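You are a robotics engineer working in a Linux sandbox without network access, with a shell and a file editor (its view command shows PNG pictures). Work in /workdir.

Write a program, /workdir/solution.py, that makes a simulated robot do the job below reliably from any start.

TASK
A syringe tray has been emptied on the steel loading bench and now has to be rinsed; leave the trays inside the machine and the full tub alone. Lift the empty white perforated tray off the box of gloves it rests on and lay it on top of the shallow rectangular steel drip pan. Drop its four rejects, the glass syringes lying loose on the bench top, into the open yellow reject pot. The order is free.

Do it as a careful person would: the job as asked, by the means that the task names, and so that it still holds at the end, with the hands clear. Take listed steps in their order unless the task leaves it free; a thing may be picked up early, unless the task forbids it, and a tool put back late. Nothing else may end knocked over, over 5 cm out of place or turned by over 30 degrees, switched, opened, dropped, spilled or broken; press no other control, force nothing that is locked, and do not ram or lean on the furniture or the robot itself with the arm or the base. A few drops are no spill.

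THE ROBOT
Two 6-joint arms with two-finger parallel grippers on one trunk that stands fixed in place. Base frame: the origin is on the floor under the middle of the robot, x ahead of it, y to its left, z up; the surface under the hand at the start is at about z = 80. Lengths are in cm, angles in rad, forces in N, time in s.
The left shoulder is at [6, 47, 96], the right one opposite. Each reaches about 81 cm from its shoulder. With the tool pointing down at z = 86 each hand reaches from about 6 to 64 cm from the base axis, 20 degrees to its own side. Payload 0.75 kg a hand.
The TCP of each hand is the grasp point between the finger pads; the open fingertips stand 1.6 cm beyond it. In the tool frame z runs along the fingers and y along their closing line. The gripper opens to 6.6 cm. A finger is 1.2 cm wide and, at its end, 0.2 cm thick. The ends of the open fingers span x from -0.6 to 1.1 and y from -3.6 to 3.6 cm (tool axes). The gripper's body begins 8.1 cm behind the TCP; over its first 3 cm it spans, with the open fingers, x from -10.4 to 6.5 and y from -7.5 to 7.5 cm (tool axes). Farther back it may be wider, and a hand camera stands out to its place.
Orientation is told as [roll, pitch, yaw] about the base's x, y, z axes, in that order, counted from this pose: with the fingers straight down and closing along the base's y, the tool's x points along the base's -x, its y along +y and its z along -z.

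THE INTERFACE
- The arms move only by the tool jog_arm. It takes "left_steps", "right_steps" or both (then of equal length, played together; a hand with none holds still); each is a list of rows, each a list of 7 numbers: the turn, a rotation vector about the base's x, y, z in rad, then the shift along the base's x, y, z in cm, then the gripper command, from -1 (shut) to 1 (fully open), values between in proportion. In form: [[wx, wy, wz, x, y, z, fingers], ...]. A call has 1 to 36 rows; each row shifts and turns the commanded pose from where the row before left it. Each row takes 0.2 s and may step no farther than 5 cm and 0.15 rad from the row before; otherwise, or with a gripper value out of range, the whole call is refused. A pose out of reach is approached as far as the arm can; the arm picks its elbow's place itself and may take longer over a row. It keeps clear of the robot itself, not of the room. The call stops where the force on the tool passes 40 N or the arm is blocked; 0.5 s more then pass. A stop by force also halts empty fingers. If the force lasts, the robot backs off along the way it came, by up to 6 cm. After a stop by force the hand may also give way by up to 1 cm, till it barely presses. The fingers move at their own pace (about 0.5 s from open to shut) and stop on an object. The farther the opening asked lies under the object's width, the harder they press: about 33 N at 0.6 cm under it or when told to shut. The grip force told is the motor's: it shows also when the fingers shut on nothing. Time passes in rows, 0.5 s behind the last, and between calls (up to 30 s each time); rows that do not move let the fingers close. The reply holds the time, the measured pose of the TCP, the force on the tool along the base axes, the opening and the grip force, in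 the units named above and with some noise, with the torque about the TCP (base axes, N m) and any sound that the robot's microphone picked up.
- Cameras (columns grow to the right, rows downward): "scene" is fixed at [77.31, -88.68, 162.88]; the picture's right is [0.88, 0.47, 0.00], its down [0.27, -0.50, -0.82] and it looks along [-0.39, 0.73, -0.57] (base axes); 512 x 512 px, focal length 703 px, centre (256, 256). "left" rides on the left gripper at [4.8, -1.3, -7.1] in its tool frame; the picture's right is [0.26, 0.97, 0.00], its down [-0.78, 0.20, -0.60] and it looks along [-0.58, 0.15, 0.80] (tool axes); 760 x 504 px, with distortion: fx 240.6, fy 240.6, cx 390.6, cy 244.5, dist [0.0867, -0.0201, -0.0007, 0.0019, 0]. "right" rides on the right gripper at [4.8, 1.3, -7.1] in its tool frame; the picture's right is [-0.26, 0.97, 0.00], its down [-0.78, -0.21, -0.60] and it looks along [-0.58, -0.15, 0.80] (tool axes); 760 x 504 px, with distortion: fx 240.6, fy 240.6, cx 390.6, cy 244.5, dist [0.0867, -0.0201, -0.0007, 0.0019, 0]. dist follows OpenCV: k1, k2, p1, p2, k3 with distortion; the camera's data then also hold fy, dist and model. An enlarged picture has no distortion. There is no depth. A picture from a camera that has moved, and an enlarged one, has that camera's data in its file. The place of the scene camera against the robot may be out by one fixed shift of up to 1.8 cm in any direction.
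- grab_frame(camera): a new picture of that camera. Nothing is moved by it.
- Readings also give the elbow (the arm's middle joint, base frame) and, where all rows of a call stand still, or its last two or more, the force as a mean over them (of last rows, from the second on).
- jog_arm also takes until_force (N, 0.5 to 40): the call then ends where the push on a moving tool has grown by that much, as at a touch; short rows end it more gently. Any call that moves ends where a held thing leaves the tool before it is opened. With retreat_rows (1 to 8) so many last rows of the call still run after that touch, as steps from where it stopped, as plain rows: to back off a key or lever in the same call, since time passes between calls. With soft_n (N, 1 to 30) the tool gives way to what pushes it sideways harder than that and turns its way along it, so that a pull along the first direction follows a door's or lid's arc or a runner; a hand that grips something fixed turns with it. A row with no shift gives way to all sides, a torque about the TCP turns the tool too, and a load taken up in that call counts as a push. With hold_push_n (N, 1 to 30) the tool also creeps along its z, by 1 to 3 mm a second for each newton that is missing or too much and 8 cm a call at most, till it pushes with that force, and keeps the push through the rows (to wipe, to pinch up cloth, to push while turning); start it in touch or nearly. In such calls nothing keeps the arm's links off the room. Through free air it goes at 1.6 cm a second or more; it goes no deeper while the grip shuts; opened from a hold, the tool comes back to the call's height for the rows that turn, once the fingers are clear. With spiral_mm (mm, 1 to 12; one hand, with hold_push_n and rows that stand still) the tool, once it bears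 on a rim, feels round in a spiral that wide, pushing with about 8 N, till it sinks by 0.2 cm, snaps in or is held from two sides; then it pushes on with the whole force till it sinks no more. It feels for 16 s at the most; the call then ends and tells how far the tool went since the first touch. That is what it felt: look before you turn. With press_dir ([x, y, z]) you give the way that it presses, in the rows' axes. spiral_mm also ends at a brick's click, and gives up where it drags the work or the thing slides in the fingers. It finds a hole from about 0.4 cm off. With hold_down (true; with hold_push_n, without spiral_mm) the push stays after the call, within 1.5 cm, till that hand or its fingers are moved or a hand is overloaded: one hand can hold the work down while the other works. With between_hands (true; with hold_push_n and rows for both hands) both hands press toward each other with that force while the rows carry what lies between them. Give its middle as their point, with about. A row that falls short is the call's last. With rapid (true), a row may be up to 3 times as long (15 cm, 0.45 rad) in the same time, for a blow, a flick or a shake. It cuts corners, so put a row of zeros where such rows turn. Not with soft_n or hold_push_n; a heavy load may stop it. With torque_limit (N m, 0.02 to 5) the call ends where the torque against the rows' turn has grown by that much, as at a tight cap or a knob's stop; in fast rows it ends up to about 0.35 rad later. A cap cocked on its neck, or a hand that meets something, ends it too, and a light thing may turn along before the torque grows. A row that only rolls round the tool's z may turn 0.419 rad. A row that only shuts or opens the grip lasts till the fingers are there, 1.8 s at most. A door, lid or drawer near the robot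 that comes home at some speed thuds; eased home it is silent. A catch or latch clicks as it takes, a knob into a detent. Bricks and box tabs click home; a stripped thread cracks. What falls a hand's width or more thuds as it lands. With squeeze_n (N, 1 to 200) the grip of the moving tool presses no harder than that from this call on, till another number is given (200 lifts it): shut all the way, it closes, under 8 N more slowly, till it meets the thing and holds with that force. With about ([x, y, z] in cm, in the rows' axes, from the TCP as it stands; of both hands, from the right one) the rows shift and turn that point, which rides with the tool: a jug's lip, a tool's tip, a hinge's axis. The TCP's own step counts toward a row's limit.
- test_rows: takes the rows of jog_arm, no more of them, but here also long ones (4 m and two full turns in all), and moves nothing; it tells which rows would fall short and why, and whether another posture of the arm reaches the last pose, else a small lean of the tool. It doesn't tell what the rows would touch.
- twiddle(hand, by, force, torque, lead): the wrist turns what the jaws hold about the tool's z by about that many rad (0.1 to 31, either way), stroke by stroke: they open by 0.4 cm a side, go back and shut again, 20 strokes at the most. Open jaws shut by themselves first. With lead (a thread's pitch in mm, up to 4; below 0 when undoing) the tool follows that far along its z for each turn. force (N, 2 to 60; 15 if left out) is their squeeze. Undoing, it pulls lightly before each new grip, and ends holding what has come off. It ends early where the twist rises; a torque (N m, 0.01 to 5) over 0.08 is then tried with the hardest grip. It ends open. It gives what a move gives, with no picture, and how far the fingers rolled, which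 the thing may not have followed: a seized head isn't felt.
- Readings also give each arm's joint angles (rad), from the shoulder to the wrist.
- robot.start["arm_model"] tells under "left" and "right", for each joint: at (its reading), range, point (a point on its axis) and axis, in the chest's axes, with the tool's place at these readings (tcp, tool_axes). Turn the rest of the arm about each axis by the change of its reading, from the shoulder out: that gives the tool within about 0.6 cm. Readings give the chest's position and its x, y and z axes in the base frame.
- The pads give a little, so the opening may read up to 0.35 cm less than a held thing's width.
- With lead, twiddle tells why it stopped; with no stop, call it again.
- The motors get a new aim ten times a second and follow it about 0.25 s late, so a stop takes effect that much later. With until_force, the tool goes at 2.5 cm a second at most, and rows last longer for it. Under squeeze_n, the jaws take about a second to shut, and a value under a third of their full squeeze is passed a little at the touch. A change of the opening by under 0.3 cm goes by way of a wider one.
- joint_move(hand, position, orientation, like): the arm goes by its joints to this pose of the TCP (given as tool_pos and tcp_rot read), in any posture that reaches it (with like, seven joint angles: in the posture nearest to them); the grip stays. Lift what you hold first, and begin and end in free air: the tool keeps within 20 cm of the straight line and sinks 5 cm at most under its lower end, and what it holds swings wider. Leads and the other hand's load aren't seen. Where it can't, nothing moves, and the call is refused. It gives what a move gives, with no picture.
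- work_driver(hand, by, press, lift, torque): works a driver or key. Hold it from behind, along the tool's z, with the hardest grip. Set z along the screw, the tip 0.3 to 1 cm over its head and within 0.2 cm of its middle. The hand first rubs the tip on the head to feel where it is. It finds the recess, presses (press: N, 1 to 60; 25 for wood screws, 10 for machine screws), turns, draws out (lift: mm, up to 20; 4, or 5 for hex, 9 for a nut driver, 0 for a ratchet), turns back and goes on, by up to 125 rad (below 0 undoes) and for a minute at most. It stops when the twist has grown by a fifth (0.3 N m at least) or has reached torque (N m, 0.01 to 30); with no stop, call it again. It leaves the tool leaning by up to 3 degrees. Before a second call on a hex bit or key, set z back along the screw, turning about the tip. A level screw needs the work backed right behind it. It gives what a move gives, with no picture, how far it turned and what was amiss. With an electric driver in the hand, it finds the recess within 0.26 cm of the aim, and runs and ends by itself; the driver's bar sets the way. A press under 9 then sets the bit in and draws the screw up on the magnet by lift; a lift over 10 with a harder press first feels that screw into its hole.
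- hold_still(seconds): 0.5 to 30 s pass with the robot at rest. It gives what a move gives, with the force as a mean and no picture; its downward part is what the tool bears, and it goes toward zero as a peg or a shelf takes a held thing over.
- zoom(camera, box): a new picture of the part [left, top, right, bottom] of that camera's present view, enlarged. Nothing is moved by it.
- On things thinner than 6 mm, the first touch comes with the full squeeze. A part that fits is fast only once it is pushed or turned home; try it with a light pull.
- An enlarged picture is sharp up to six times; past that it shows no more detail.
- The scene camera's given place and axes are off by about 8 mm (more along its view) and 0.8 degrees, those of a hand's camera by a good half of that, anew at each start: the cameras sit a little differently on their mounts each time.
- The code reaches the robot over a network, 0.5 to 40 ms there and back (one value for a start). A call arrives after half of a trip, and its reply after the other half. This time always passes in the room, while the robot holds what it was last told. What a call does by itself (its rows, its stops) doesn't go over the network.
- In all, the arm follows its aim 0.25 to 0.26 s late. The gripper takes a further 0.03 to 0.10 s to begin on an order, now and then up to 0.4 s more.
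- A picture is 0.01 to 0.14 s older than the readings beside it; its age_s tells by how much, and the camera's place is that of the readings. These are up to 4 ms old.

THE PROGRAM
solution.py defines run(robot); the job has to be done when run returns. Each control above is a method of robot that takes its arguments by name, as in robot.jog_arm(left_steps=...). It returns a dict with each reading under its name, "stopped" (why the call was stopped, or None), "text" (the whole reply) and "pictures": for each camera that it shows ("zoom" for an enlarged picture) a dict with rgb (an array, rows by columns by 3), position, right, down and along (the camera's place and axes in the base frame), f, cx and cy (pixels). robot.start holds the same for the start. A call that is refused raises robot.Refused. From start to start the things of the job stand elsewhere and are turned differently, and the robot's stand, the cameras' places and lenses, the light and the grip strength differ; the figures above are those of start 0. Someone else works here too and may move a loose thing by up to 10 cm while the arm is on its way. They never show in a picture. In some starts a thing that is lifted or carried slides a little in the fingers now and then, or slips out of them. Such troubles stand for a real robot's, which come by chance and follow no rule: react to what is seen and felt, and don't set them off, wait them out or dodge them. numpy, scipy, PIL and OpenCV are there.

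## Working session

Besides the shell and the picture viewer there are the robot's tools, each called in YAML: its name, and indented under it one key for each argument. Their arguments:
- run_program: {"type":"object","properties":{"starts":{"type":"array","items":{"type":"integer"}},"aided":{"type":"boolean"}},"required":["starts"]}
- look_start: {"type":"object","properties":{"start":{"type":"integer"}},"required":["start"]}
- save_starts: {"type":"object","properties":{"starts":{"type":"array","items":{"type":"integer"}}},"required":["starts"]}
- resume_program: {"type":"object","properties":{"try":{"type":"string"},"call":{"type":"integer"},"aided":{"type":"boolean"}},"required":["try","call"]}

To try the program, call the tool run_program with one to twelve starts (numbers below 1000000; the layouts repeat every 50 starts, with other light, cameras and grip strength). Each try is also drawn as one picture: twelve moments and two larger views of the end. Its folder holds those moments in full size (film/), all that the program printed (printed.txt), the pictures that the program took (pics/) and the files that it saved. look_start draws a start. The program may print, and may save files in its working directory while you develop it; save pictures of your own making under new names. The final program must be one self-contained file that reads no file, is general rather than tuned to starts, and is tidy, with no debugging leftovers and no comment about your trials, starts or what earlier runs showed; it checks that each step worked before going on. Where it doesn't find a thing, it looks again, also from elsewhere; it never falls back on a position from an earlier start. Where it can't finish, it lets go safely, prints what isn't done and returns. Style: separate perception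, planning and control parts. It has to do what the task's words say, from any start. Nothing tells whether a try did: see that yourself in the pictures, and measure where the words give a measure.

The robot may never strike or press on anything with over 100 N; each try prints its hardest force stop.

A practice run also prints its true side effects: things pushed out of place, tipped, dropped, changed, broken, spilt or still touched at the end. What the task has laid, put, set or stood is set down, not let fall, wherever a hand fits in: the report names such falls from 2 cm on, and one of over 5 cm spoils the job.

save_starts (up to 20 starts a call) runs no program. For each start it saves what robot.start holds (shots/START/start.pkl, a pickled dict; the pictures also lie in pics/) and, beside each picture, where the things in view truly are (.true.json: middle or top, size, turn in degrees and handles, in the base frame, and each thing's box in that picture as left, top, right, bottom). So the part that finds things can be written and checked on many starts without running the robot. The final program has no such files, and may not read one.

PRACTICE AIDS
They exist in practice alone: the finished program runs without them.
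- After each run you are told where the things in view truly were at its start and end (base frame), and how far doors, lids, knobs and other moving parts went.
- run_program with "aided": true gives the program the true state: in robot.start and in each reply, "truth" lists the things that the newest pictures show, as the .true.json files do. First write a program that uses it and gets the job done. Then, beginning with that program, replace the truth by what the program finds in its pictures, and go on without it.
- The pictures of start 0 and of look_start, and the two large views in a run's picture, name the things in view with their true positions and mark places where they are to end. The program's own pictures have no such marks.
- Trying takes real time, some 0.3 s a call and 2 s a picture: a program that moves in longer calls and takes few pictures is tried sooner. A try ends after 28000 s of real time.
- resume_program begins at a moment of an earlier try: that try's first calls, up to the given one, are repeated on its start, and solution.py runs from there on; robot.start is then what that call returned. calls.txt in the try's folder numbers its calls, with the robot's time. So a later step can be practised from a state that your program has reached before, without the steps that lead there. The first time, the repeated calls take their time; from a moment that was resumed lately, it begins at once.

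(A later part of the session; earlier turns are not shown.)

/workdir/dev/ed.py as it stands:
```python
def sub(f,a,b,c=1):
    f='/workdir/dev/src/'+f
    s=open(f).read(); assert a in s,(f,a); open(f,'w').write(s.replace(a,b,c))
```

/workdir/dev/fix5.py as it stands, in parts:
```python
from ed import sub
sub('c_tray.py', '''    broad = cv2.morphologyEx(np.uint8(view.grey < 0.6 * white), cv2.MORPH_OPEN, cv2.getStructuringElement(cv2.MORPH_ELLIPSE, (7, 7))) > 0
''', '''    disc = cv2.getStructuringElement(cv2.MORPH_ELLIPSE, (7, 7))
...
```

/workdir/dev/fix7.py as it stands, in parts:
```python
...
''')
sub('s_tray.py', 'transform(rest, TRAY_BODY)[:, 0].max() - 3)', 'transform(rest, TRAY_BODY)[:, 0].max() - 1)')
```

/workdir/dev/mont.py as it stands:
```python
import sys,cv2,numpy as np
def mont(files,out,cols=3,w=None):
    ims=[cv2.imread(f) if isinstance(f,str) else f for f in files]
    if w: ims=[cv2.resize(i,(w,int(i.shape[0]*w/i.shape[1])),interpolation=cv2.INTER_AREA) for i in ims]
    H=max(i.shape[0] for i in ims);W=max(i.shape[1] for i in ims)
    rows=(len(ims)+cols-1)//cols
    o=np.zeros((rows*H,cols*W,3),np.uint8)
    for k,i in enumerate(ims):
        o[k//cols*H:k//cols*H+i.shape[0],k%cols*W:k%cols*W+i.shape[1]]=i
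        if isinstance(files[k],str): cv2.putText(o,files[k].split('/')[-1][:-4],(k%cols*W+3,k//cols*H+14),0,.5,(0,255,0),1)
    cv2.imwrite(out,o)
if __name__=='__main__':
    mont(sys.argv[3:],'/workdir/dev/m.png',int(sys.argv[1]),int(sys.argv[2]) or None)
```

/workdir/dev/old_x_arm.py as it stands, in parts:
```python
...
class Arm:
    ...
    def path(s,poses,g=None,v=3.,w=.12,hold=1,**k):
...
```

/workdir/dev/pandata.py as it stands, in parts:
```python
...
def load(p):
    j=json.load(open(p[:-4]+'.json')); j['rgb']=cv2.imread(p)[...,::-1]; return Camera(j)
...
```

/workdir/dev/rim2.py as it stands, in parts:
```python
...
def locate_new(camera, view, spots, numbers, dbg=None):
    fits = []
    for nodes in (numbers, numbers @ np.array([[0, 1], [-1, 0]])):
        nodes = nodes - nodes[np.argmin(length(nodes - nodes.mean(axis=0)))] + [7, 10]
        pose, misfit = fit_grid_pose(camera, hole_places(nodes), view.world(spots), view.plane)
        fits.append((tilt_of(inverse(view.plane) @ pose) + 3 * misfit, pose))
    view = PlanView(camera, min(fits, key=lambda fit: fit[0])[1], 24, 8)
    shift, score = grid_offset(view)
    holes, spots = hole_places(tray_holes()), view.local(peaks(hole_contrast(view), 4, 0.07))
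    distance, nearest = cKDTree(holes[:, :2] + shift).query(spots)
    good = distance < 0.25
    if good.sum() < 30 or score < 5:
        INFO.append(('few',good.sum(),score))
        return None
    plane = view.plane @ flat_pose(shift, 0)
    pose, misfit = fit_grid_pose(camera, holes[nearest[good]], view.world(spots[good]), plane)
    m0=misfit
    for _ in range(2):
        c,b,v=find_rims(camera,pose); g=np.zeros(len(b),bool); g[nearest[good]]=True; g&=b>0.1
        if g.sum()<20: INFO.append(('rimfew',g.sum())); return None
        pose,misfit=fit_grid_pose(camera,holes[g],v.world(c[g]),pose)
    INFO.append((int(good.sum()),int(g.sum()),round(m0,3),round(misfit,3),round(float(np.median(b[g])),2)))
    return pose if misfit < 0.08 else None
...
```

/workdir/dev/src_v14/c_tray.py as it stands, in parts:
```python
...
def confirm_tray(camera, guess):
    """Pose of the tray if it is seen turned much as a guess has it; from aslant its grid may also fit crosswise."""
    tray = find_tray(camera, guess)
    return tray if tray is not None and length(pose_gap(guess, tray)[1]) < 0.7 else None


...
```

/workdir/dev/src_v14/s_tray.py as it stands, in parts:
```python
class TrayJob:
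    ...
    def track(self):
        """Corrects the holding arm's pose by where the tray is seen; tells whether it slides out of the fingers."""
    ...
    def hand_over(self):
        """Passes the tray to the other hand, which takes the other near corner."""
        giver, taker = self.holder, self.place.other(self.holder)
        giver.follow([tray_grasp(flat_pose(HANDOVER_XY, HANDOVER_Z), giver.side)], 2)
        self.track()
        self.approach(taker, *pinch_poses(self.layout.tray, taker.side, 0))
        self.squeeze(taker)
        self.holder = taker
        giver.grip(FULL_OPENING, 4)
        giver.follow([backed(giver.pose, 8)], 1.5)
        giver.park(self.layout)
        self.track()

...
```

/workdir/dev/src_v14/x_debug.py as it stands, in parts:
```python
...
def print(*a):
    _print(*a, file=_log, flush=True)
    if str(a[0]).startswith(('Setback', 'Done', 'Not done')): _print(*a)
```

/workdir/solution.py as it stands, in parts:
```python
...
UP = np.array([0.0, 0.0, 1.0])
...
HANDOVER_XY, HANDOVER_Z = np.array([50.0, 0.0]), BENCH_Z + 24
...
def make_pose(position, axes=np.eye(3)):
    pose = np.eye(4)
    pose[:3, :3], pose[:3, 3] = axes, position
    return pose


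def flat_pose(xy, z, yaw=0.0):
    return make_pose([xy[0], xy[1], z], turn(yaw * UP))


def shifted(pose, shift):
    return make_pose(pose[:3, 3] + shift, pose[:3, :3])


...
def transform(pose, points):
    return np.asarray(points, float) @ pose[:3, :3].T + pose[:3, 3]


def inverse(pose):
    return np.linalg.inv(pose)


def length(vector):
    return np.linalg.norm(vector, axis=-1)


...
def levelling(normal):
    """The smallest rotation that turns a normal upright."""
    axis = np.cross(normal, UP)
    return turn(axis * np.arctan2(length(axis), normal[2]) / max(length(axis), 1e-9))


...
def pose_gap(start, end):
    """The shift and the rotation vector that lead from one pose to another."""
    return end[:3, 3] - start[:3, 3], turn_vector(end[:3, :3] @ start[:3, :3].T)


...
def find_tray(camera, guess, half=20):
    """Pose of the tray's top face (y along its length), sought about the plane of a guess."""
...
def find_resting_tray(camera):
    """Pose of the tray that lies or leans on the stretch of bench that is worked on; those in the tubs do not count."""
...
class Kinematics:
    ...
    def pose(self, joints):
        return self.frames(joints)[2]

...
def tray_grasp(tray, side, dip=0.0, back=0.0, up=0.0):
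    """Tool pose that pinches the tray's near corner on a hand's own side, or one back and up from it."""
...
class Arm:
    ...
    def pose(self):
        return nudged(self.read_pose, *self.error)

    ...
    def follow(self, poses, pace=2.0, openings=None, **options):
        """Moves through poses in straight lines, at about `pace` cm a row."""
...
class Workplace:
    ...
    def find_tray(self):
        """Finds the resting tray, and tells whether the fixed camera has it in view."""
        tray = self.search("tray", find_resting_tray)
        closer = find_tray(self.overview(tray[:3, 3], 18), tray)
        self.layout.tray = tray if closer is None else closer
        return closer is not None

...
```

View /workdir/dev/m.png

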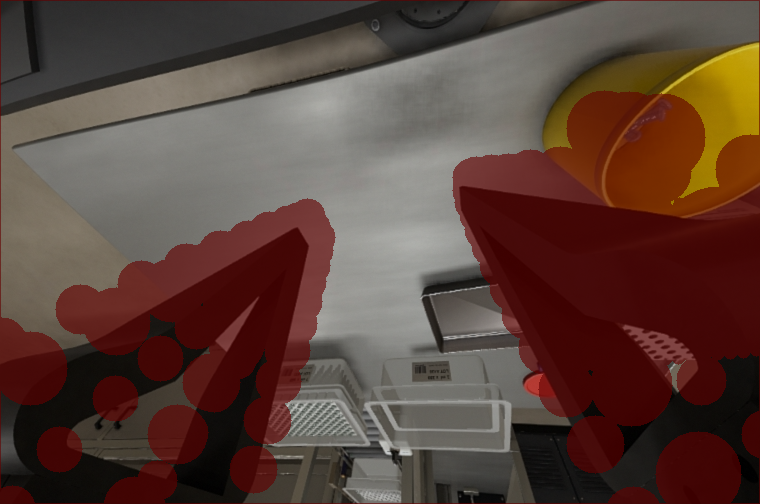

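```bash
cd /workdir/dev; P=../runs/040_start6031/pics; ls $P/*.png | xargs -n1 basename | tail -62 | tr '\n' ' '; F=$(ls $P/*_right.png | tail -3); python3 mont.py 3 600 $F; for f in $F; do cat ${f%.png}.json | cut -c1-200; echo; done
```

```text
103_scene.png 107_scene.png 108_left.png 110_left.png 120_left.png 121_scene.png 124_left.png 125_scene.png 133_right.png 134_scene.png 136_scene.png 137_right.png 139_right.png 153_right.png 154_scene.png 158_scene.png 159_left.png 164_left.png 176_left.png 177_scene.png 180_left.png 181_scene.png 187_right.png 188_scene.png 190_scene.png 191_zoom.png 192_scene.png 193_scene.png 197_zoom.png 198_scene.png 199_left.png 205_zoom.png 209_zoom.png 211_zoom.png 214_zoom.png 216_zoom.png 219_zoom.png 220_scene.png 221_right.png 223_zoom.png 224_scene.png 225_right.png 226_zoom.png 228_zoom.png 231_zoom.png 232_scene.png 233_right.png 238_zoom.png 243_zoom.png 248_zoom.png 250_zoom.png 251_scene.png 253_zoom.png 254_scene.png 256_zoom.png 257_scene.png 259_zoom.png 261_zoom.png 263_zoom.png 268_zoom.png 274_scene.png 275_zoom.png {"position": [28.42, -17.04, 114.48], "right": [0.1418, -0.1636, 0.9763], "down": [0.2058, -0.9598, -0.1907], "along": [0.9683, 0.2279, -0.1024], "f": 240.6, "cx": 390.6, "cy": 244.5, "fy": 240.6, "di

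{"position": [28.55, -16.71, 114.97], "right": [0.1676, -0.1388, 0.9761], "down": [0.2225, -0.9592, -0.1746], "along": [0.9604, 0.2466, -0.1299], "f": 240.6, "cx": 390.6, "cy": 244.5, "fy": 240.6, "di

{"position": [27.7, -17.15, 114.5], "right": [0.184, -0.1792, 0.9665], "down": [0.1463, -0.9673, -0.2071], "along": [0.972, 0.1795, -0.1519], "f": 240.6, "cx": 390.6, "cy": 244.5, "fy": 240.6, "dist":
```

View /workdir/dev/m.png

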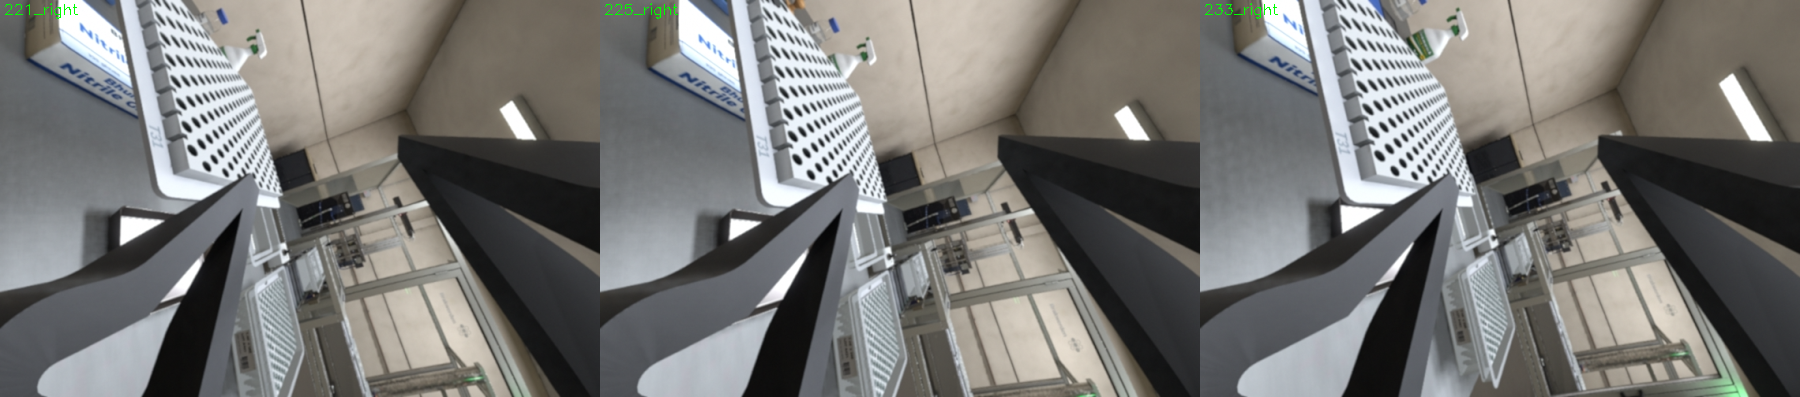

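```bash
cd /workdir/dev; cat > hand31.py <<'EOF'
import sys,glob,numpy as np
sys.path.insert(0,'/workdir'); sys.dont_write_bytecode=True
from solution import *
from pandata import load
np.set_printoptions(precision=1,suppress=True,linewidth=200)
def go(R,pairs):
    S=sorted(glob.glob(R+'/pics/*_scene.png')); Z=sorted(glob.glob(R+'/pics/*_zoom.png'))
    t=find_resting_tray(load(S[0])); seen=find_tray(load(Z[0]),t)
    level=make_pose(np.r_[seen[:2,3],88.5],levelling(seen[:3,2])@seen[:3,:3]); fix=level@inverse(seen)
    for z,h in pairs:
        c=load(f'{R}/pics/{z}_zoom.png'); c.pose=fix@c.pose; g=find_tray(c,flat_pose([50,0],104))
        c=load(f'{R}/pics/{h}.png'); print(h,'guess',g[:3,3],'cam height',transform(inverse(g),c.pose[:3,3])[2].round(1))
        for dz in(-4,-2,0,2,4,6):
            s=find_tray(c,shifted(g,dz*UP)); print('   ',dz,None if s is None else (s[:3,3]-g[:3,3],np.degrees(pose_gap(g,s)[1])))
go('/workdir/runs/040_start6031',[(219,'221_right'),(223,'225_right'),(231,'233_right')])
EOF
python3 hand31.py; ls ../runs/039_start4031/pics/*.png | xargs -n1 basename | tail -42 | head -24| tr '\n' ' '
```

```text
221_right guess [ 50.4   1.1 106.3] cam height 9.3
    -4 (array([-1.3, -1.1, -1.7]), array([-6.9, -2.9,  1.9]))
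    -2 (array([-1.3, -1.1, -1.7]), array([-6.9, -2.9,  1.9]))
    0 None
    2 None
    4 None
    6 None
225_right guess [ 50.4   1.  106.3] cam height 9.7
    -4 (array([-1.1, -1.3, -1.6]), array([-6.8, -3.1,  1.8]))
    -2 (array([-1.1, -1.3, -1.6]), array([-6.8, -3.1,  1.8]))
    0 (array([-1.1, -1.3, -1.6]), array([-6.8, -3.1,  1.8]))
    2 (array([-1.1, -1.3, -1.6]), array([-6.8, -3.1,  1.8]))
    4 None
    6 None
233_right guess [ 50.1   0.1 104. ] cam height 10.6
    -4 (array([-1.5, -1. , -1.6]), array([-6.9, -2.8,  2.6]))
    -2 (array([-1.5, -1. , -1.6]), array([-6.9, -2.8,  2.6]))
    0 (array([-1.5, -1. , -1.6]), array([-6.9, -2.8,  2.6]))
    2 (array([-1.5, -1. , -1.6]), array([-6.9, -2.8,  2.6]))
    4 None
    6 None
160_scene.png 161_left.png 163_left.png 173_left.png 174_scene.png 177_left.png 178_scene.png 186_right.png 187_scene.png 189_scene.png 190_zoom.png 191_scene.png 192_scene.png 196_zoom.png 197_scene.png 198_left.png 204_zoom.png 206_zoom.png 208_zoom.png 211_zoom.png 214_zoom.png 215_scene.png 216_right.png 218_zoom.png 
```

```bash
cd /workdir/dev; cat > fix9.py <<'EOF'
from ed import sub
sub('c_tray.py', '''    tray = find_tray(camera, guess)
    return tray if tray is not None and length(pose_gap(guess, tray)[1]) < 0.7 else None
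''', '''    for higher in (0, -2.5, 2):
        tray = find_tray(camera, shifted(guess, higher * UP))
        if tray is not None and length(pose_gap(guess, tray)[1]) < 0.7:
            return tray
    return None
''')
sub('s_tray.py', '''        giver.follow([tray_grasp(flat_pose(HANDOVER_XY, HANDOVER_Z), giver.side)], 2)
        self.track()
''', '''        for _ in range(2):
            giver.follow([tray_grasp(flat_pose(HANDOVER_XY, HANDOVER_Z), giver.side)], 2)
            self.track()
''')
EOF
PYTHONPATH=. python3 fix9.py; ./build.sh final; awk 'length>120' ../solution.py; python3 unused.py; cp ../solution.py final_v15.py; rm -rf src_v15; cp -r src src_v15
```

```text
1728 ../solution.py
never loaded: ['_']
undefined: set()
no docstring: ['__init__', '__init__', '__init__', '__init__', '__init__', '__init__', '__init__']
```

run_program:
  starts: [6029,6031,6021,7000,7005,7011,7014,7022,7029,7036,7038,7041]

```text
start 6029: the program ran to its end; ended at 297 s after 182 calls; force stops 0; side effects: none; picture: runs/041_start6029/film.png
truly, at the start (base frame, cm): empty syringe tray middle [52.0, 18.0, 87.5], turned -90.0 degrees; steel drip pan middle [59.3, -0.9, 81.4], turned 96.0 degrees; sound sample syringe middle [25.9, -8.0, 80.5], turned -90.0 degrees; reject pot middle [30.3, 9.0, 85.9], turned 155.0 degrees; sound sample syringe middle [25.9, -13.0, 80.5], turned -90.0 degrees; sound sample syringe middle [25.9, -18.0, 80.5], turned -90.0 degrees; cracked sample syringe middle [25.9, -23.0, 80.5], turned -90.0 degrees; magnifying glass middle [51.5, 64.5, 80.9], turned -85.0 degrees; tip cap middle [22.5, -18.0, 80.4], turned -90.0 degrees; tip cap middle [22.5, -13.0, 80.4], turned -90.0 degrees; tip cap middle [22.5, -23.0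, 80.4], turned -90.0 degrees; tip cap middle [22.5, -8.0, 80.4], turned -90.0 degrees; sponge middle [51.0, 45.0, 81.6]; batch card middle [63.0, 67.0, 80.0], turned -86.0 degrees; wiping cloth middle [57.8, 86.8, 80.1]
truly, at the end (base frame, cm): empty syringe tray middle [58.1, -2.6, 83.7], turned -91.0 degrees; steel drip pan middle [59.3, -0.9, 81.4], turned 96.0 degrees; reject pot middle [30.3, 9.1, 85.9], turned 155.0 degrees
truly, parts that move: right bench drawer slides from 0 (shut) to 340 (open) mm: 0 at the start, 0 to 0 on the way, 0 at the end; tare button slides from 0 (shut) to 2 (open) mm: -0 at the start, -0 to -0 on the way, -0 at the end
Setback: things have been moved
Done.

start 6031: the program ran to its end; ended at 435 s after 240 calls; force stops 0; side effects: none; picture: runs/041_start6031/film.png
truly, at the start (base frame, cm): empty syringe tray middle [57.0, 23.0, 87.5], turned -90.0 degrees; steel drip pan middle [63.7, -13.4, 81.4], turned -4.0 degrees; sound sample syringe middle [30.9, -3.0, 80.5], turned -90.0 degrees; reject pot middle [33.6, 20.5, 85.9], turned -99.0 degrees; sound sample syringe middle [30.9, -8.0, 80.5], turned -90.0 degrees; sound sample syringe middle [30.9, -13.0, 80.5], turned -90.0 degrees; cracked sample syringe middle [30.9, -18.0, 80.5], turned -90.0 degrees; tip cap middle [27.5, -8.0, 80.4], turned -90.0 degrees; tip cap middle [27.5, -13.0, 80.4], turned -90.0 degrees; tip cap middle [27.5, -3.0, 80.4], turned -90.0 degrees; tip cap middle [27.5, -18.0, 80.4], turned -90.0 degrees; magnifying glass middle [56.5, 69.5, 80.9], turned -85.0 degrees; sponge middle [56.0, 50.0, 81.6]
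truly, at the end (base frame, cm): empty syringe tray middle [62.0, -12.8, 83.6], turned -95.0 degrees; steel drip pan middle [63.7, -13.6, 81.4], turned -4.0 degrees; reject pot middle [33.7, 20.4, 85.9], turned -99.0 degrees
truly, parts that move: tare button slides from 0 (shut) to 2 (open) mm: -0 at the start, -0 to -0 on the way, -0 at the end; right bench drawer slides from 0 (shut) to 340 (open) mm: 0 at the start, 0 to 0 on the way, 0 at the end
Done.

start 6021: the program ran to its end; ended at 285 s after 173 calls; force stops 0; side effects: none; picture: runs/041_start6021/film.png
truly, at the start (base frame, cm): empty syringe tray middle [52.0, 23.0, 87.5], turned -90.0 degrees; steel drip pan middle [59.5, 3.6, 81.4], turned 102.0 degrees; sound sample syringe middle [25.9, -3.0, 80.5], turned -90.0 degrees; reject pot middle [29.8, 10.1, 85.9], turned -48.0 degrees; sound sample syringe middle [25.9, -8.0, 80.5], turned -90.0 degrees; sound sample syringe middle [25.9, -13.0, 80.5], turned -90.0 degrees; cracked sample syringe middle [25.9, -18.0, 80.5], turned -90.0 degrees; magnifying glass middle [51.5, 69.5, 80.9], turned -85.0 degrees; tip cap middle [22.5, -18.0, 80.4], turned -90.0 degrees; tip cap middle [22.5, -13.0, 80.4], turned -90.0 degrees; tip cap middle [22.5, -8.0, 80.4], turned -90.0 degrees; tip cap middle [22.5, -3.0, 80.4], turned -90.0 degrees; sponge middle [51.0, 50.0, 81.6]; batch card middle [63.0, 72.0, 80.0], turned -86.0 degrees; wiping cloth middle [57.8, 91.8, 80.1]
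truly, at the end (base frame, cm): empty syringe tray middle [58.2, 2.2, 83.7], turned -91.0 degrees; steel drip pan middle [59.5, 3.6, 81.4], turned 102.0 degrees; reject pot middle [29.8, 10.2, 85.9], turned -48.0 degrees
truly, parts that move: tare button slides from 0 (shut) to 2 (open) mm: -0 at the start, -0 to -0 on the way, -0 at the end; right bench drawer slides from 0 (shut) to 340 (open) mm: 0 at the start, 0 to 0 on the way, 0 at the end; left bench drawer slides from 0 (shut) to 340 (open) mm: 0 at the start, 0 to 0 on the way, 0 at the end
Done.

start 7000: the program ran to its end; ended at 273 s after 179 calls; force stops 0; side effects: none; picture: runs/041_start7000/film.png
truly, at the start (base frame, cm): empty syringe tray middle [52.0, 23.0, 87.5], turned -90.0 degrees; steel drip pan middle [44.8, -12.3, 81.4], turned -110.0 degrees; sound sample syringe middle [25.9, -3.0, 80.5], turned -90.0 degrees; reject pot middle [33.5, 15.3, 85.9], turned -10.0 degrees; sound sample syringe middle [25.9, -8.0, 80.5], turned -90.0 degrees; sound sample syringe middle [25.9, -13.0, 80.5], turned -90.0 degrees; cracked sample syringe middle [25.9, -18.0, 80.5], turned -90.0 degrees; tip cap middle [22.5, -13.0, 80.4], turned -90.0 degrees; tip cap middle [22.5, -8.0, 80.4], turned -90.0 degrees; tip cap middle [22.5, -18.0, 80.4], turned -90.0 degrees; magnifying glass middle [51.5, 69.5, 80.9], turned -85.0 degrees; tip cap middle [22.5, -3.0, 80.4], turned -90.0 degrees; sponge middle [51.0, 50.0, 81.6]; batch card middle [63.0, 72.0, 80.0], turned -86.0 degrees; wiping cloth middle [57.8, 91.8, 80.1]
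truly, at the end (base frame, cm): empty syringe tray middle [44.7, -12.9, 83.7], turned -70.0 degrees; steel drip pan middle [44.8, -12.3, 81.4], turned -110.0 degrees; reject pot middle [33.6, 15.4, 85.9], turned -9.0 degrees; magnifying glass middle [51.5, 69.5, 80.9], turned -85.0 degrees; sponge middle [51.0, 50.0, 81.6]
truly, parts that move: tare button slides from 0 (shut) to 2 (open) mm: -0 at the start, -0 to -0 on the way, -0 at the end; right bench drawer slides from 0 (shut) to 340 (open) mm: 0 at the start, 0 to 0 on the way, 0 at the end
Done.

start 7005: the program ran to its end; ended at 275 s after 173 calls; force stops 0; side effects: none; picture: runs/041_start7005/film.png
truly, at the start (base frame, cm): empty syringe tray middle [52.0, 18.0, 87.5], turned -90.0 degrees; steel drip pan middle [52.6, -18.7, 81.4], turned -174.0 degrees; sound sample syringe middle [25.9, -8.0, 80.5], turned -90.0 degrees; reject pot middle [29.0, 7.8, 85.9], turned 5.0 degrees; sound sample syringe middle [25.9, -13.0, 80.5], turned -90.0 degrees; sound sample syringe middle [25.9, -18.0, 80.5], turned -90.0 degrees; cracked sample syringe middle [25.9, -23.0, 80.5], turned -90.0 degrees; tip cap middle [22.5, -18.0, 80.4], turned -90.0 degrees; tip cap middle [22.5, -23.0, 80.4], turned -90.0 degrees; tip cap middle [22.5, -13.0, 80.4], turned -90.0 degrees; magnifying glass middle [51.5, 64.5, 80.9], turned -85.0 degrees; sponge middle [51.0, 45.0, 81.6]; batch card middle [63.0, 67.0, 80.0], turned -86.0 degrees; wiping cloth middle [57.8, 86.8, 80.1]
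truly, at the end (base frame, cm): empty syringe tray middle [52.4, -19.0, 83.7], turned -70.0 degrees; steel drip pan middle [52.6, -18.7, 81.4], turned -174.0 degrees; reject pot middle [29.0, 7.9, 85.9], turned 5.0 degrees; magnifying glass middle [51.5, 64.5, 80.9], turned -85.0 degrees
truly, parts that move: tare button slides from 0 (shut) to 2 (open) mm: -0 at the start, -0 to -0 on the way, -0 at the end; right bench drawer slides from 0 (shut) to 340 (open) mm: 0 at the start, 0 to 0 on the way, 0 at the end; left bench drawer slides from 0 (shut) to 340 (open) mm: 0 at the start, 0 to 0 on the way, 0 at the end
Done.

start 7011: the program ran to its end; ended at 350 s after 197 calls; force stops 0; side effects: none; picture: runs/041_start7011/film.png
truly, at the start (base frame, cm): empty syringe tray middle [57.0, 28.0, 87.5], turned -90.0 degrees; steel drip pan middle [47.8, -7.9, 81.4], turned 73.0 degrees; sound sample syringe middle [30.9, 2.0, 80.5], turned -90.0 degrees; reject pot middle [32.3, 23.7, 85.9], turned 80.0 degrees; sound sample syringe middle [30.9, -3.0, 80.5], turned -90.0 degrees; sound sample syringe middle [30.9, -8.0, 80.5], turned -90.0 degrees; cracked sample syringe middle [30.9, -13.0, 80.5], turned -90.0 degrees; tip cap middle [27.5, -8.0, 80.4], turned -90.0 degrees; tip cap middle [27.5, -3.0, 80.4], turned -90.0 degrees; tip cap middle [27.5, -13.0, 80.4], turned -90.0 degrees; tip cap middle [27.5, 2.0, 80.4], turned -90.0 degrees; magnifying glass middle [56.5, 74.5, 80.9], turned -85.0 degrees; sponge middle [56.0, 55.0, 81.6]; left bench drawer middle [42.9, 74.0, 67.3], slid to 0.0 (shut 0.0, open 34.0)
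truly, at the end (base frame, cm): empty syringe tray middle [47.8, -8.1, 83.7], turned -74.0 degrees; steel drip pan middle [47.8, -7.9, 81.4], turned 73.0 degrees; sound sample syringe middle [31.5, 22.2, 80.9], turned 42.0 degrees; reject pot middle [32.3, 23.7, 85.9], turned 80.0 degrees; sponge middle [56.0, 55.0, 81.6]
truly, parts that move: left bench drawer slides from 0 (shut) to 340 (open) mm: 0 at the start, 0 to 0 on the way, 0 at the end; right bench drawer slides from 0 (shut) to 340 (open) mm: 0 at the start, 0 to 0 on the way, 0 at the end; tare button slides from 0 (shut) to 2 (open) mm: -0 at the start, -0 to -0 on the way, -0 at the end
Done.

start 7014: the program ran to its end; ended at 277 s after 173 calls; force stops 0; side effects: none; picture: runs/041_start7014/film.png
truly, at the start (base frame, cm): empty syringe tray middle [52.0, 23.0, 87.5], turned -90.0 degrees; steel drip pan middle [45.3, -2.5, 81.4], turned -129.0 degrees; sound sample syringe middle [25.9, -3.0, 80.5], turned -90.0 degrees; reject pot middle [30.1, 19.5, 85.9], turned 176.0 degrees; sound sample syringe middle [25.9, -8.0, 80.5], turned -90.0 degrees; sound sample syringe middle [25.9, -13.0, 80.5], turned -90.0 degrees; cracked sample syringe middle [25.9, -18.0, 80.5], turned -90.0 degrees; tip cap middle [22.5, -8.0, 80.4], turned -90.0 degrees; tip cap middle [22.5, -13.0, 80.4], turned -90.0 degrees; tip cap middle [22.5, -3.0, 80.4], turned -90.0 degrees; tip cap middle [22.5, -18.0, 80.4], turned -90.0 degrees; magnifying glass middle [51.5, 69.5, 80.9], turned -85.0 degrees; sponge middle [51.0, 50.0, 81.6]; batch card middle [63.0, 72.0, 80.0], turned -86.0 degrees; wiping cloth middle [57.8, 91.8, 80.1]
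truly, at the end (base frame, cm): empty syringe tray middle [45.1, -3.7, 83.7], turned -71.0 degrees; steel drip pan middle [45.3, -2.5, 81.4], turned -129.0 degrees; reject pot middle [30.1, 19.6, 85.9], turned 176.0 degrees; sponge middle [51.0, 50.0, 81.6]
truly, parts that move: tare button slides from 0 (shut) to 2 (open) mm: -0 at the start, -0 to -0 on the way, -0 at the end; right bench drawer slides from 0 (shut) to 340 (open) mm: 0 at the start, 0 to 0 on the way, 0 at the end
Done.

start 7022: the program ran to its end; ended at 277 s after 174 calls; force stops 0; side effects: none; picture: runs/041_start7022/film.png
truly, at the start (base frame, cm): empty syringe tray middle [52.0, 23.0, 87.5], turned -90.0 degrees; steel drip pan middle [45.8, -13.2, 81.4], turned 147.0 degrees; sound sample syringe middle [25.9, -3.0, 80.5], turned -90.0 degrees; reject pot middle [33.3, 8.0, 85.9], turned -93.0 degrees; sound sample syringe middle [25.9, -8.0, 80.5], turned -90.0 degrees; sound sample syringe middle [25.9, -13.0, 80.5], turned -90.0 degrees; cracked sample syringe middle [25.9, -18.0, 80.5], turned -90.0 degrees; magnifying glass middle [51.5, 69.5, 80.9], turned -85.0 degrees; tip cap middle [22.5, -18.0, 80.4], turned -90.0 degrees; tip cap middle [22.5, -13.0, 80.4], turned -90.0 degrees; tip cap middle [22.5, -8.0, 80.4], turned -90.0 degrees; tip cap middle [22.5, -3.0, 80.4], turned -90.0 degrees; sponge middle [51.0, 50.0, 81.6]; batch card middle [63.0, 72.0, 80.0], turned -86.0 degrees; wiping cloth middle [57.8, 91.8, 80.1]
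truly, at the end (base frame, cm): empty syringe tray middle [45.7, -12.7, 83.7], turned -70.0 degrees; steel drip pan middle [45.8, -13.2, 81.4], turned 147.0 degrees; reject pot middle [33.4, 8.1, 85.9], turned -93.0 degrees
truly, parts that move: tare button slides from 0 (shut) to 2 (open) mm: -0 at the start, -0 to -0 on the way, -0 at the end; right bench drawer slides from 0 (shut) to 340 (open) mm: 0 at the start, 0 to 0 on the way, 0 at the end
Done.

start 7029: the program ran to its end; ended at 298 s after 183 calls; force stops 0; side effects: none; picture: runs/041_start7029/film.png
truly, at the start (base frame, cm): empty syringe tray middle [52.0, 18.0, 87.5], turned -90.0 degrees; steel drip pan middle [59.3, -0.9, 81.4], turned 96.0 degrees; sound sample syringe middle [25.9, -8.0, 80.5], turned -90.0 degrees; reject pot middle [30.3, 9.0, 85.9], turned 155.0 degrees; sound sample syringe middle [25.9, -13.0, 80.5], turned -90.0 degrees; sound sample syringe middle [25.9, -18.0, 80.5], turned -90.0 degrees; cracked sample syringe middle [25.9, -23.0, 80.5], turned -90.0 degrees; tip cap middle [22.5, -13.0, 80.4], turned -90.0 degrees; tip cap middle [22.5, -18.0, 80.4], turned -90.0 degrees; tip cap middle [22.5, -8.0, 80.4], turned -90.0 degrees; tip cap middle [22.5, -23.0, 80.4], turned -90.0 degrees; magnifying glass middle [51.5, 64.5, 80.9], turned -85.0 degrees; sponge middle [51.0, 45.0, 81.6]; batch card middle [63.0, 67.0, 80.0], turned -86.0 degrees; wiping cloth middle [57.8, 86.8, 80.1]; left bench drawer middle [37.9, 64.0, 67.3], slid to 0.0 (shut 0.0, open 34.0)
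truly, at the end (base frame, cm): empty syringe tray middle [58.0, -2.5, 83.7], turned -90.0 degrees; steel drip pan middle [59.3, -0.9, 81.4], turned 96.0 degrees; reject pot middle [30.3, 9.1, 85.9], turned 155.0 degrees; magnifying glass middle [51.5, 64.5, 80.9], turned -85.0 degrees
truly, parts that move: left bench drawer slides from 0 (shut) to 340 (open) mm: 0 at the start, 0 to 0 on the way, 0 at the end; tare button slides from 0 (shut) to 2 (open) mm: -0 at the start, -0 to -0 on the way, -0 at the end; right bench drawer slides from 0 (shut) to 340 (open) mm: 0 at the start, 0 to 0 on the way, 0 at the end
Setback: things have been moved
Done.

start 7036: the program ran to its end; ended at 269 s after 168 calls; force stops 0; side effects: none; picture: runs/041_start7036/film.png
truly, at the start (base frame, cm): empty syringe tray middle [52.0, 23.0, 87.5], turned -90.0 degrees; steel drip pan middle [48.9, -16.4, 81.4], turned 155.0 degrees; sound sample syringe middle [25.9, -3.0, 80.5], turned -90.0 degrees; reject pot middle [32.1, 8.8, 85.9], turned -171.0 degrees; sound sample syringe middle [25.9, -8.0, 80.5], turned -90.0 degrees; sound sample syringe middle [25.9, -13.0, 80.5], turned -90.0 degrees; cracked sample syringe middle [25.9, -18.0, 80.5], turned -90.0 degrees; tip cap middle [22.5, -18.0, 80.4], turned -90.0 degrees; tip cap middle [22.5, -13.0, 80.4], turned -90.0 degrees; tip cap middle [22.5, -8.0, 80.4], turned -90.0 degrees; tip cap middle [22.5, -3.0, 80.4], turned -90.0 degrees; box of nitrile gloves middle [52.0, 23.0, 83.3], turned 0.0 degrees; right bench drawer middle [37.8, -19.8, 67.3], slid to 0.0 (shut 0.0, open 34.0)
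truly, at the end (base frame, cm): empty syringe tray middle [48.9, -16.2, 83.7], turned -75.0 degrees; steel drip pan middle [48.9, -16.4, 81.4], turned 155.0 degrees; reject pot middle [32.1, 8.9, 85.9], turned -171.0 degrees; sponge middle [51.0, 50.0, 81.6]; magnifying glass middle [51.5, 69.5, 80.9], turned -85.0 degrees
truly, parts that move: right bench drawer slides from 0 (shut) to 340 (open) mm: 0 at the start, 0 to 0 on the way, 0 at the end; left bench drawer slides from 0 (shut) to 340 (open) mm: 0 at the start, 0 to 0 on the way, 0 at the end; tare button slides from 0 (shut) to 2 (open) mm: -0 at the start, -0 to -0 on the way, -0 at the end
Done.

start 7038: the program ran to its end; ended at 348 s after 190 calls; force stops 0; side effects: none; picture: runs/041_start7038/film.png
truly, at the start (base frame, cm): empty syringe tray middle [52.0, 28.0, 87.5], turned -90.0 degrees; steel drip pan middle [48.3, -10.2, 81.4], turned 128.0 degrees; sound sample syringe middle [25.9, 2.0, 80.5], turned -90.0 degrees; reject pot middle [31.1, 22.7, 85.9], turned -169.0 degrees; sound sample syringe middle [25.9, -3.0, 80.5], turned -90.0 degrees; sound sample syringe middle [25.9, -8.0, 80.5], turned -90.0 degrees; cracked sample syringe middle [25.9, -13.0, 80.5], turned -90.0 degrees; tip cap middle [22.5, -8.0, 80.4], turned -90.0 degrees; tip cap middle [22.5, -13.0, 80.4], turned -90.0 degrees; tip cap middle [22.5, -3.0, 80.4], turned -90.0 degrees; tip cap middle [22.5, 2.0, 80.4], turned -90.0 degrees; box of nitrile gloves middle [52.0, 28.0, 83.3], turned 0.0 degrees
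truly, at the end (base frame, cm): empty syringe tray middle [48.5, -9.8, 83.7], turned -81.0 degrees; steel drip pan middle [48.3, -10.2, 81.4], turned 128.0 degrees; reject pot middle [31.1, 22.7, 85.9], turned -169.0 degrees; sponge middle [51.0, 55.0, 81.6]
truly, parts that move: tare button slides from 0 (shut) to 2 (open) mm: -0 at the start, -0 to -0 on the way, -0 at the end; right bench drawer slides from 0 (shut) to 340 (open) mm: 0 at the start, 0 to 0 on the way, 0 at the end
Done.

start 7041: the program ran to its end; ended at 257 s after 167 calls; force stops 0; side effects: none; picture: runs/041_start7041/film.png
truly, at the start (base frame, cm): empty syringe tray middle [52.0, 18.0, 87.5], turned -90.0 degrees; steel drip pan middle [50.9, -14.9, 81.4], turned 87.0 degrees; sound sample syringe middle [25.9, -8.0, 80.5], turned -90.0 degrees; reject pot middle [30.2, 13.1, 85.9], turned -74.0 degrees; sound sample syringe middle [25.9, -13.0, 80.5], turned -90.0 degrees; sound sample syringe middle [25.9, -18.0, 80.5], turned -90.0 degrees; cracked sample syringe middle [25.9, -23.0, 80.5], turned -90.0 degrees; tip cap middle [22.5, -18.0, 80.4], turned -90.0 degrees; tip cap middle [22.5, -23.0, 80.4], turned -90.0 degrees; tip cap middle [22.5, -13.0, 80.4], turned -90.0 degrees; magnifying glass middle [51.5, 64.5, 80.9], turned -85.0 degrees; tip cap middle [22.5, -8.0, 80.4], turned -90.0 degrees; sponge middle [51.0, 45.0, 81.6]; batch card middle [63.0, 67.0, 80.0], turned -86.0 degrees; wiping cloth middle [57.8, 86.8, 80.1]
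truly, at the end (base frame, cm): empty syringe tray middle [51.4, -14.8, 83.7], turned -62.0 degrees; steel drip pan middle [50.9, -14.9, 81.4], turned 87.0 degrees; reject pot middle [30.2, 13.2, 85.9], turned -74.0 degrees; glass syringe middle [75.5, -48.6, 85.4], turned -90.0 degrees; glass syringe middle [75.5, -46.6, 85.4], turned -90.0 degrees; glass syringe middle [75.5, -44.5, 85.4], turned -90.0 degrees; glass syringe middle [75.5, -42.5, 85.4], turned -90.0 degrees; glass syringe middle [74.3, -39.5, 85.4], turned -90.0 degrees; glass syringe middle [76.6, -43.5, 85.4], turned -90.0 degrees; glass syringe middle [75.5, -40.5, 85.4], turned -90.0 degrees; glass syringe middle [77.8, -44.5, 85.4], turned -90.0 degrees; glass syringe middle [74.3, -37.5, 85.4], turned -90.0 degrees; glass syringe middle [75.5, -38.5, 85.4], turned -90.0 degrees; glass syringe middle [77.8, -42.5, 85.4], turned -90.0 degrees; glass syringe middle [76.6, -39.5, 85.4], turned -90.0 degrees
truly, parts that move: right bench drawer slides from 0 (shut) to 340 (open) mm: 0 at the start, 0 to 0 on the way, 0 at the end; tare button slides from 0 (shut) to 2 (open) mm: -0 at the start, -0 to -0 on the way, -0 at the end
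Done.
```

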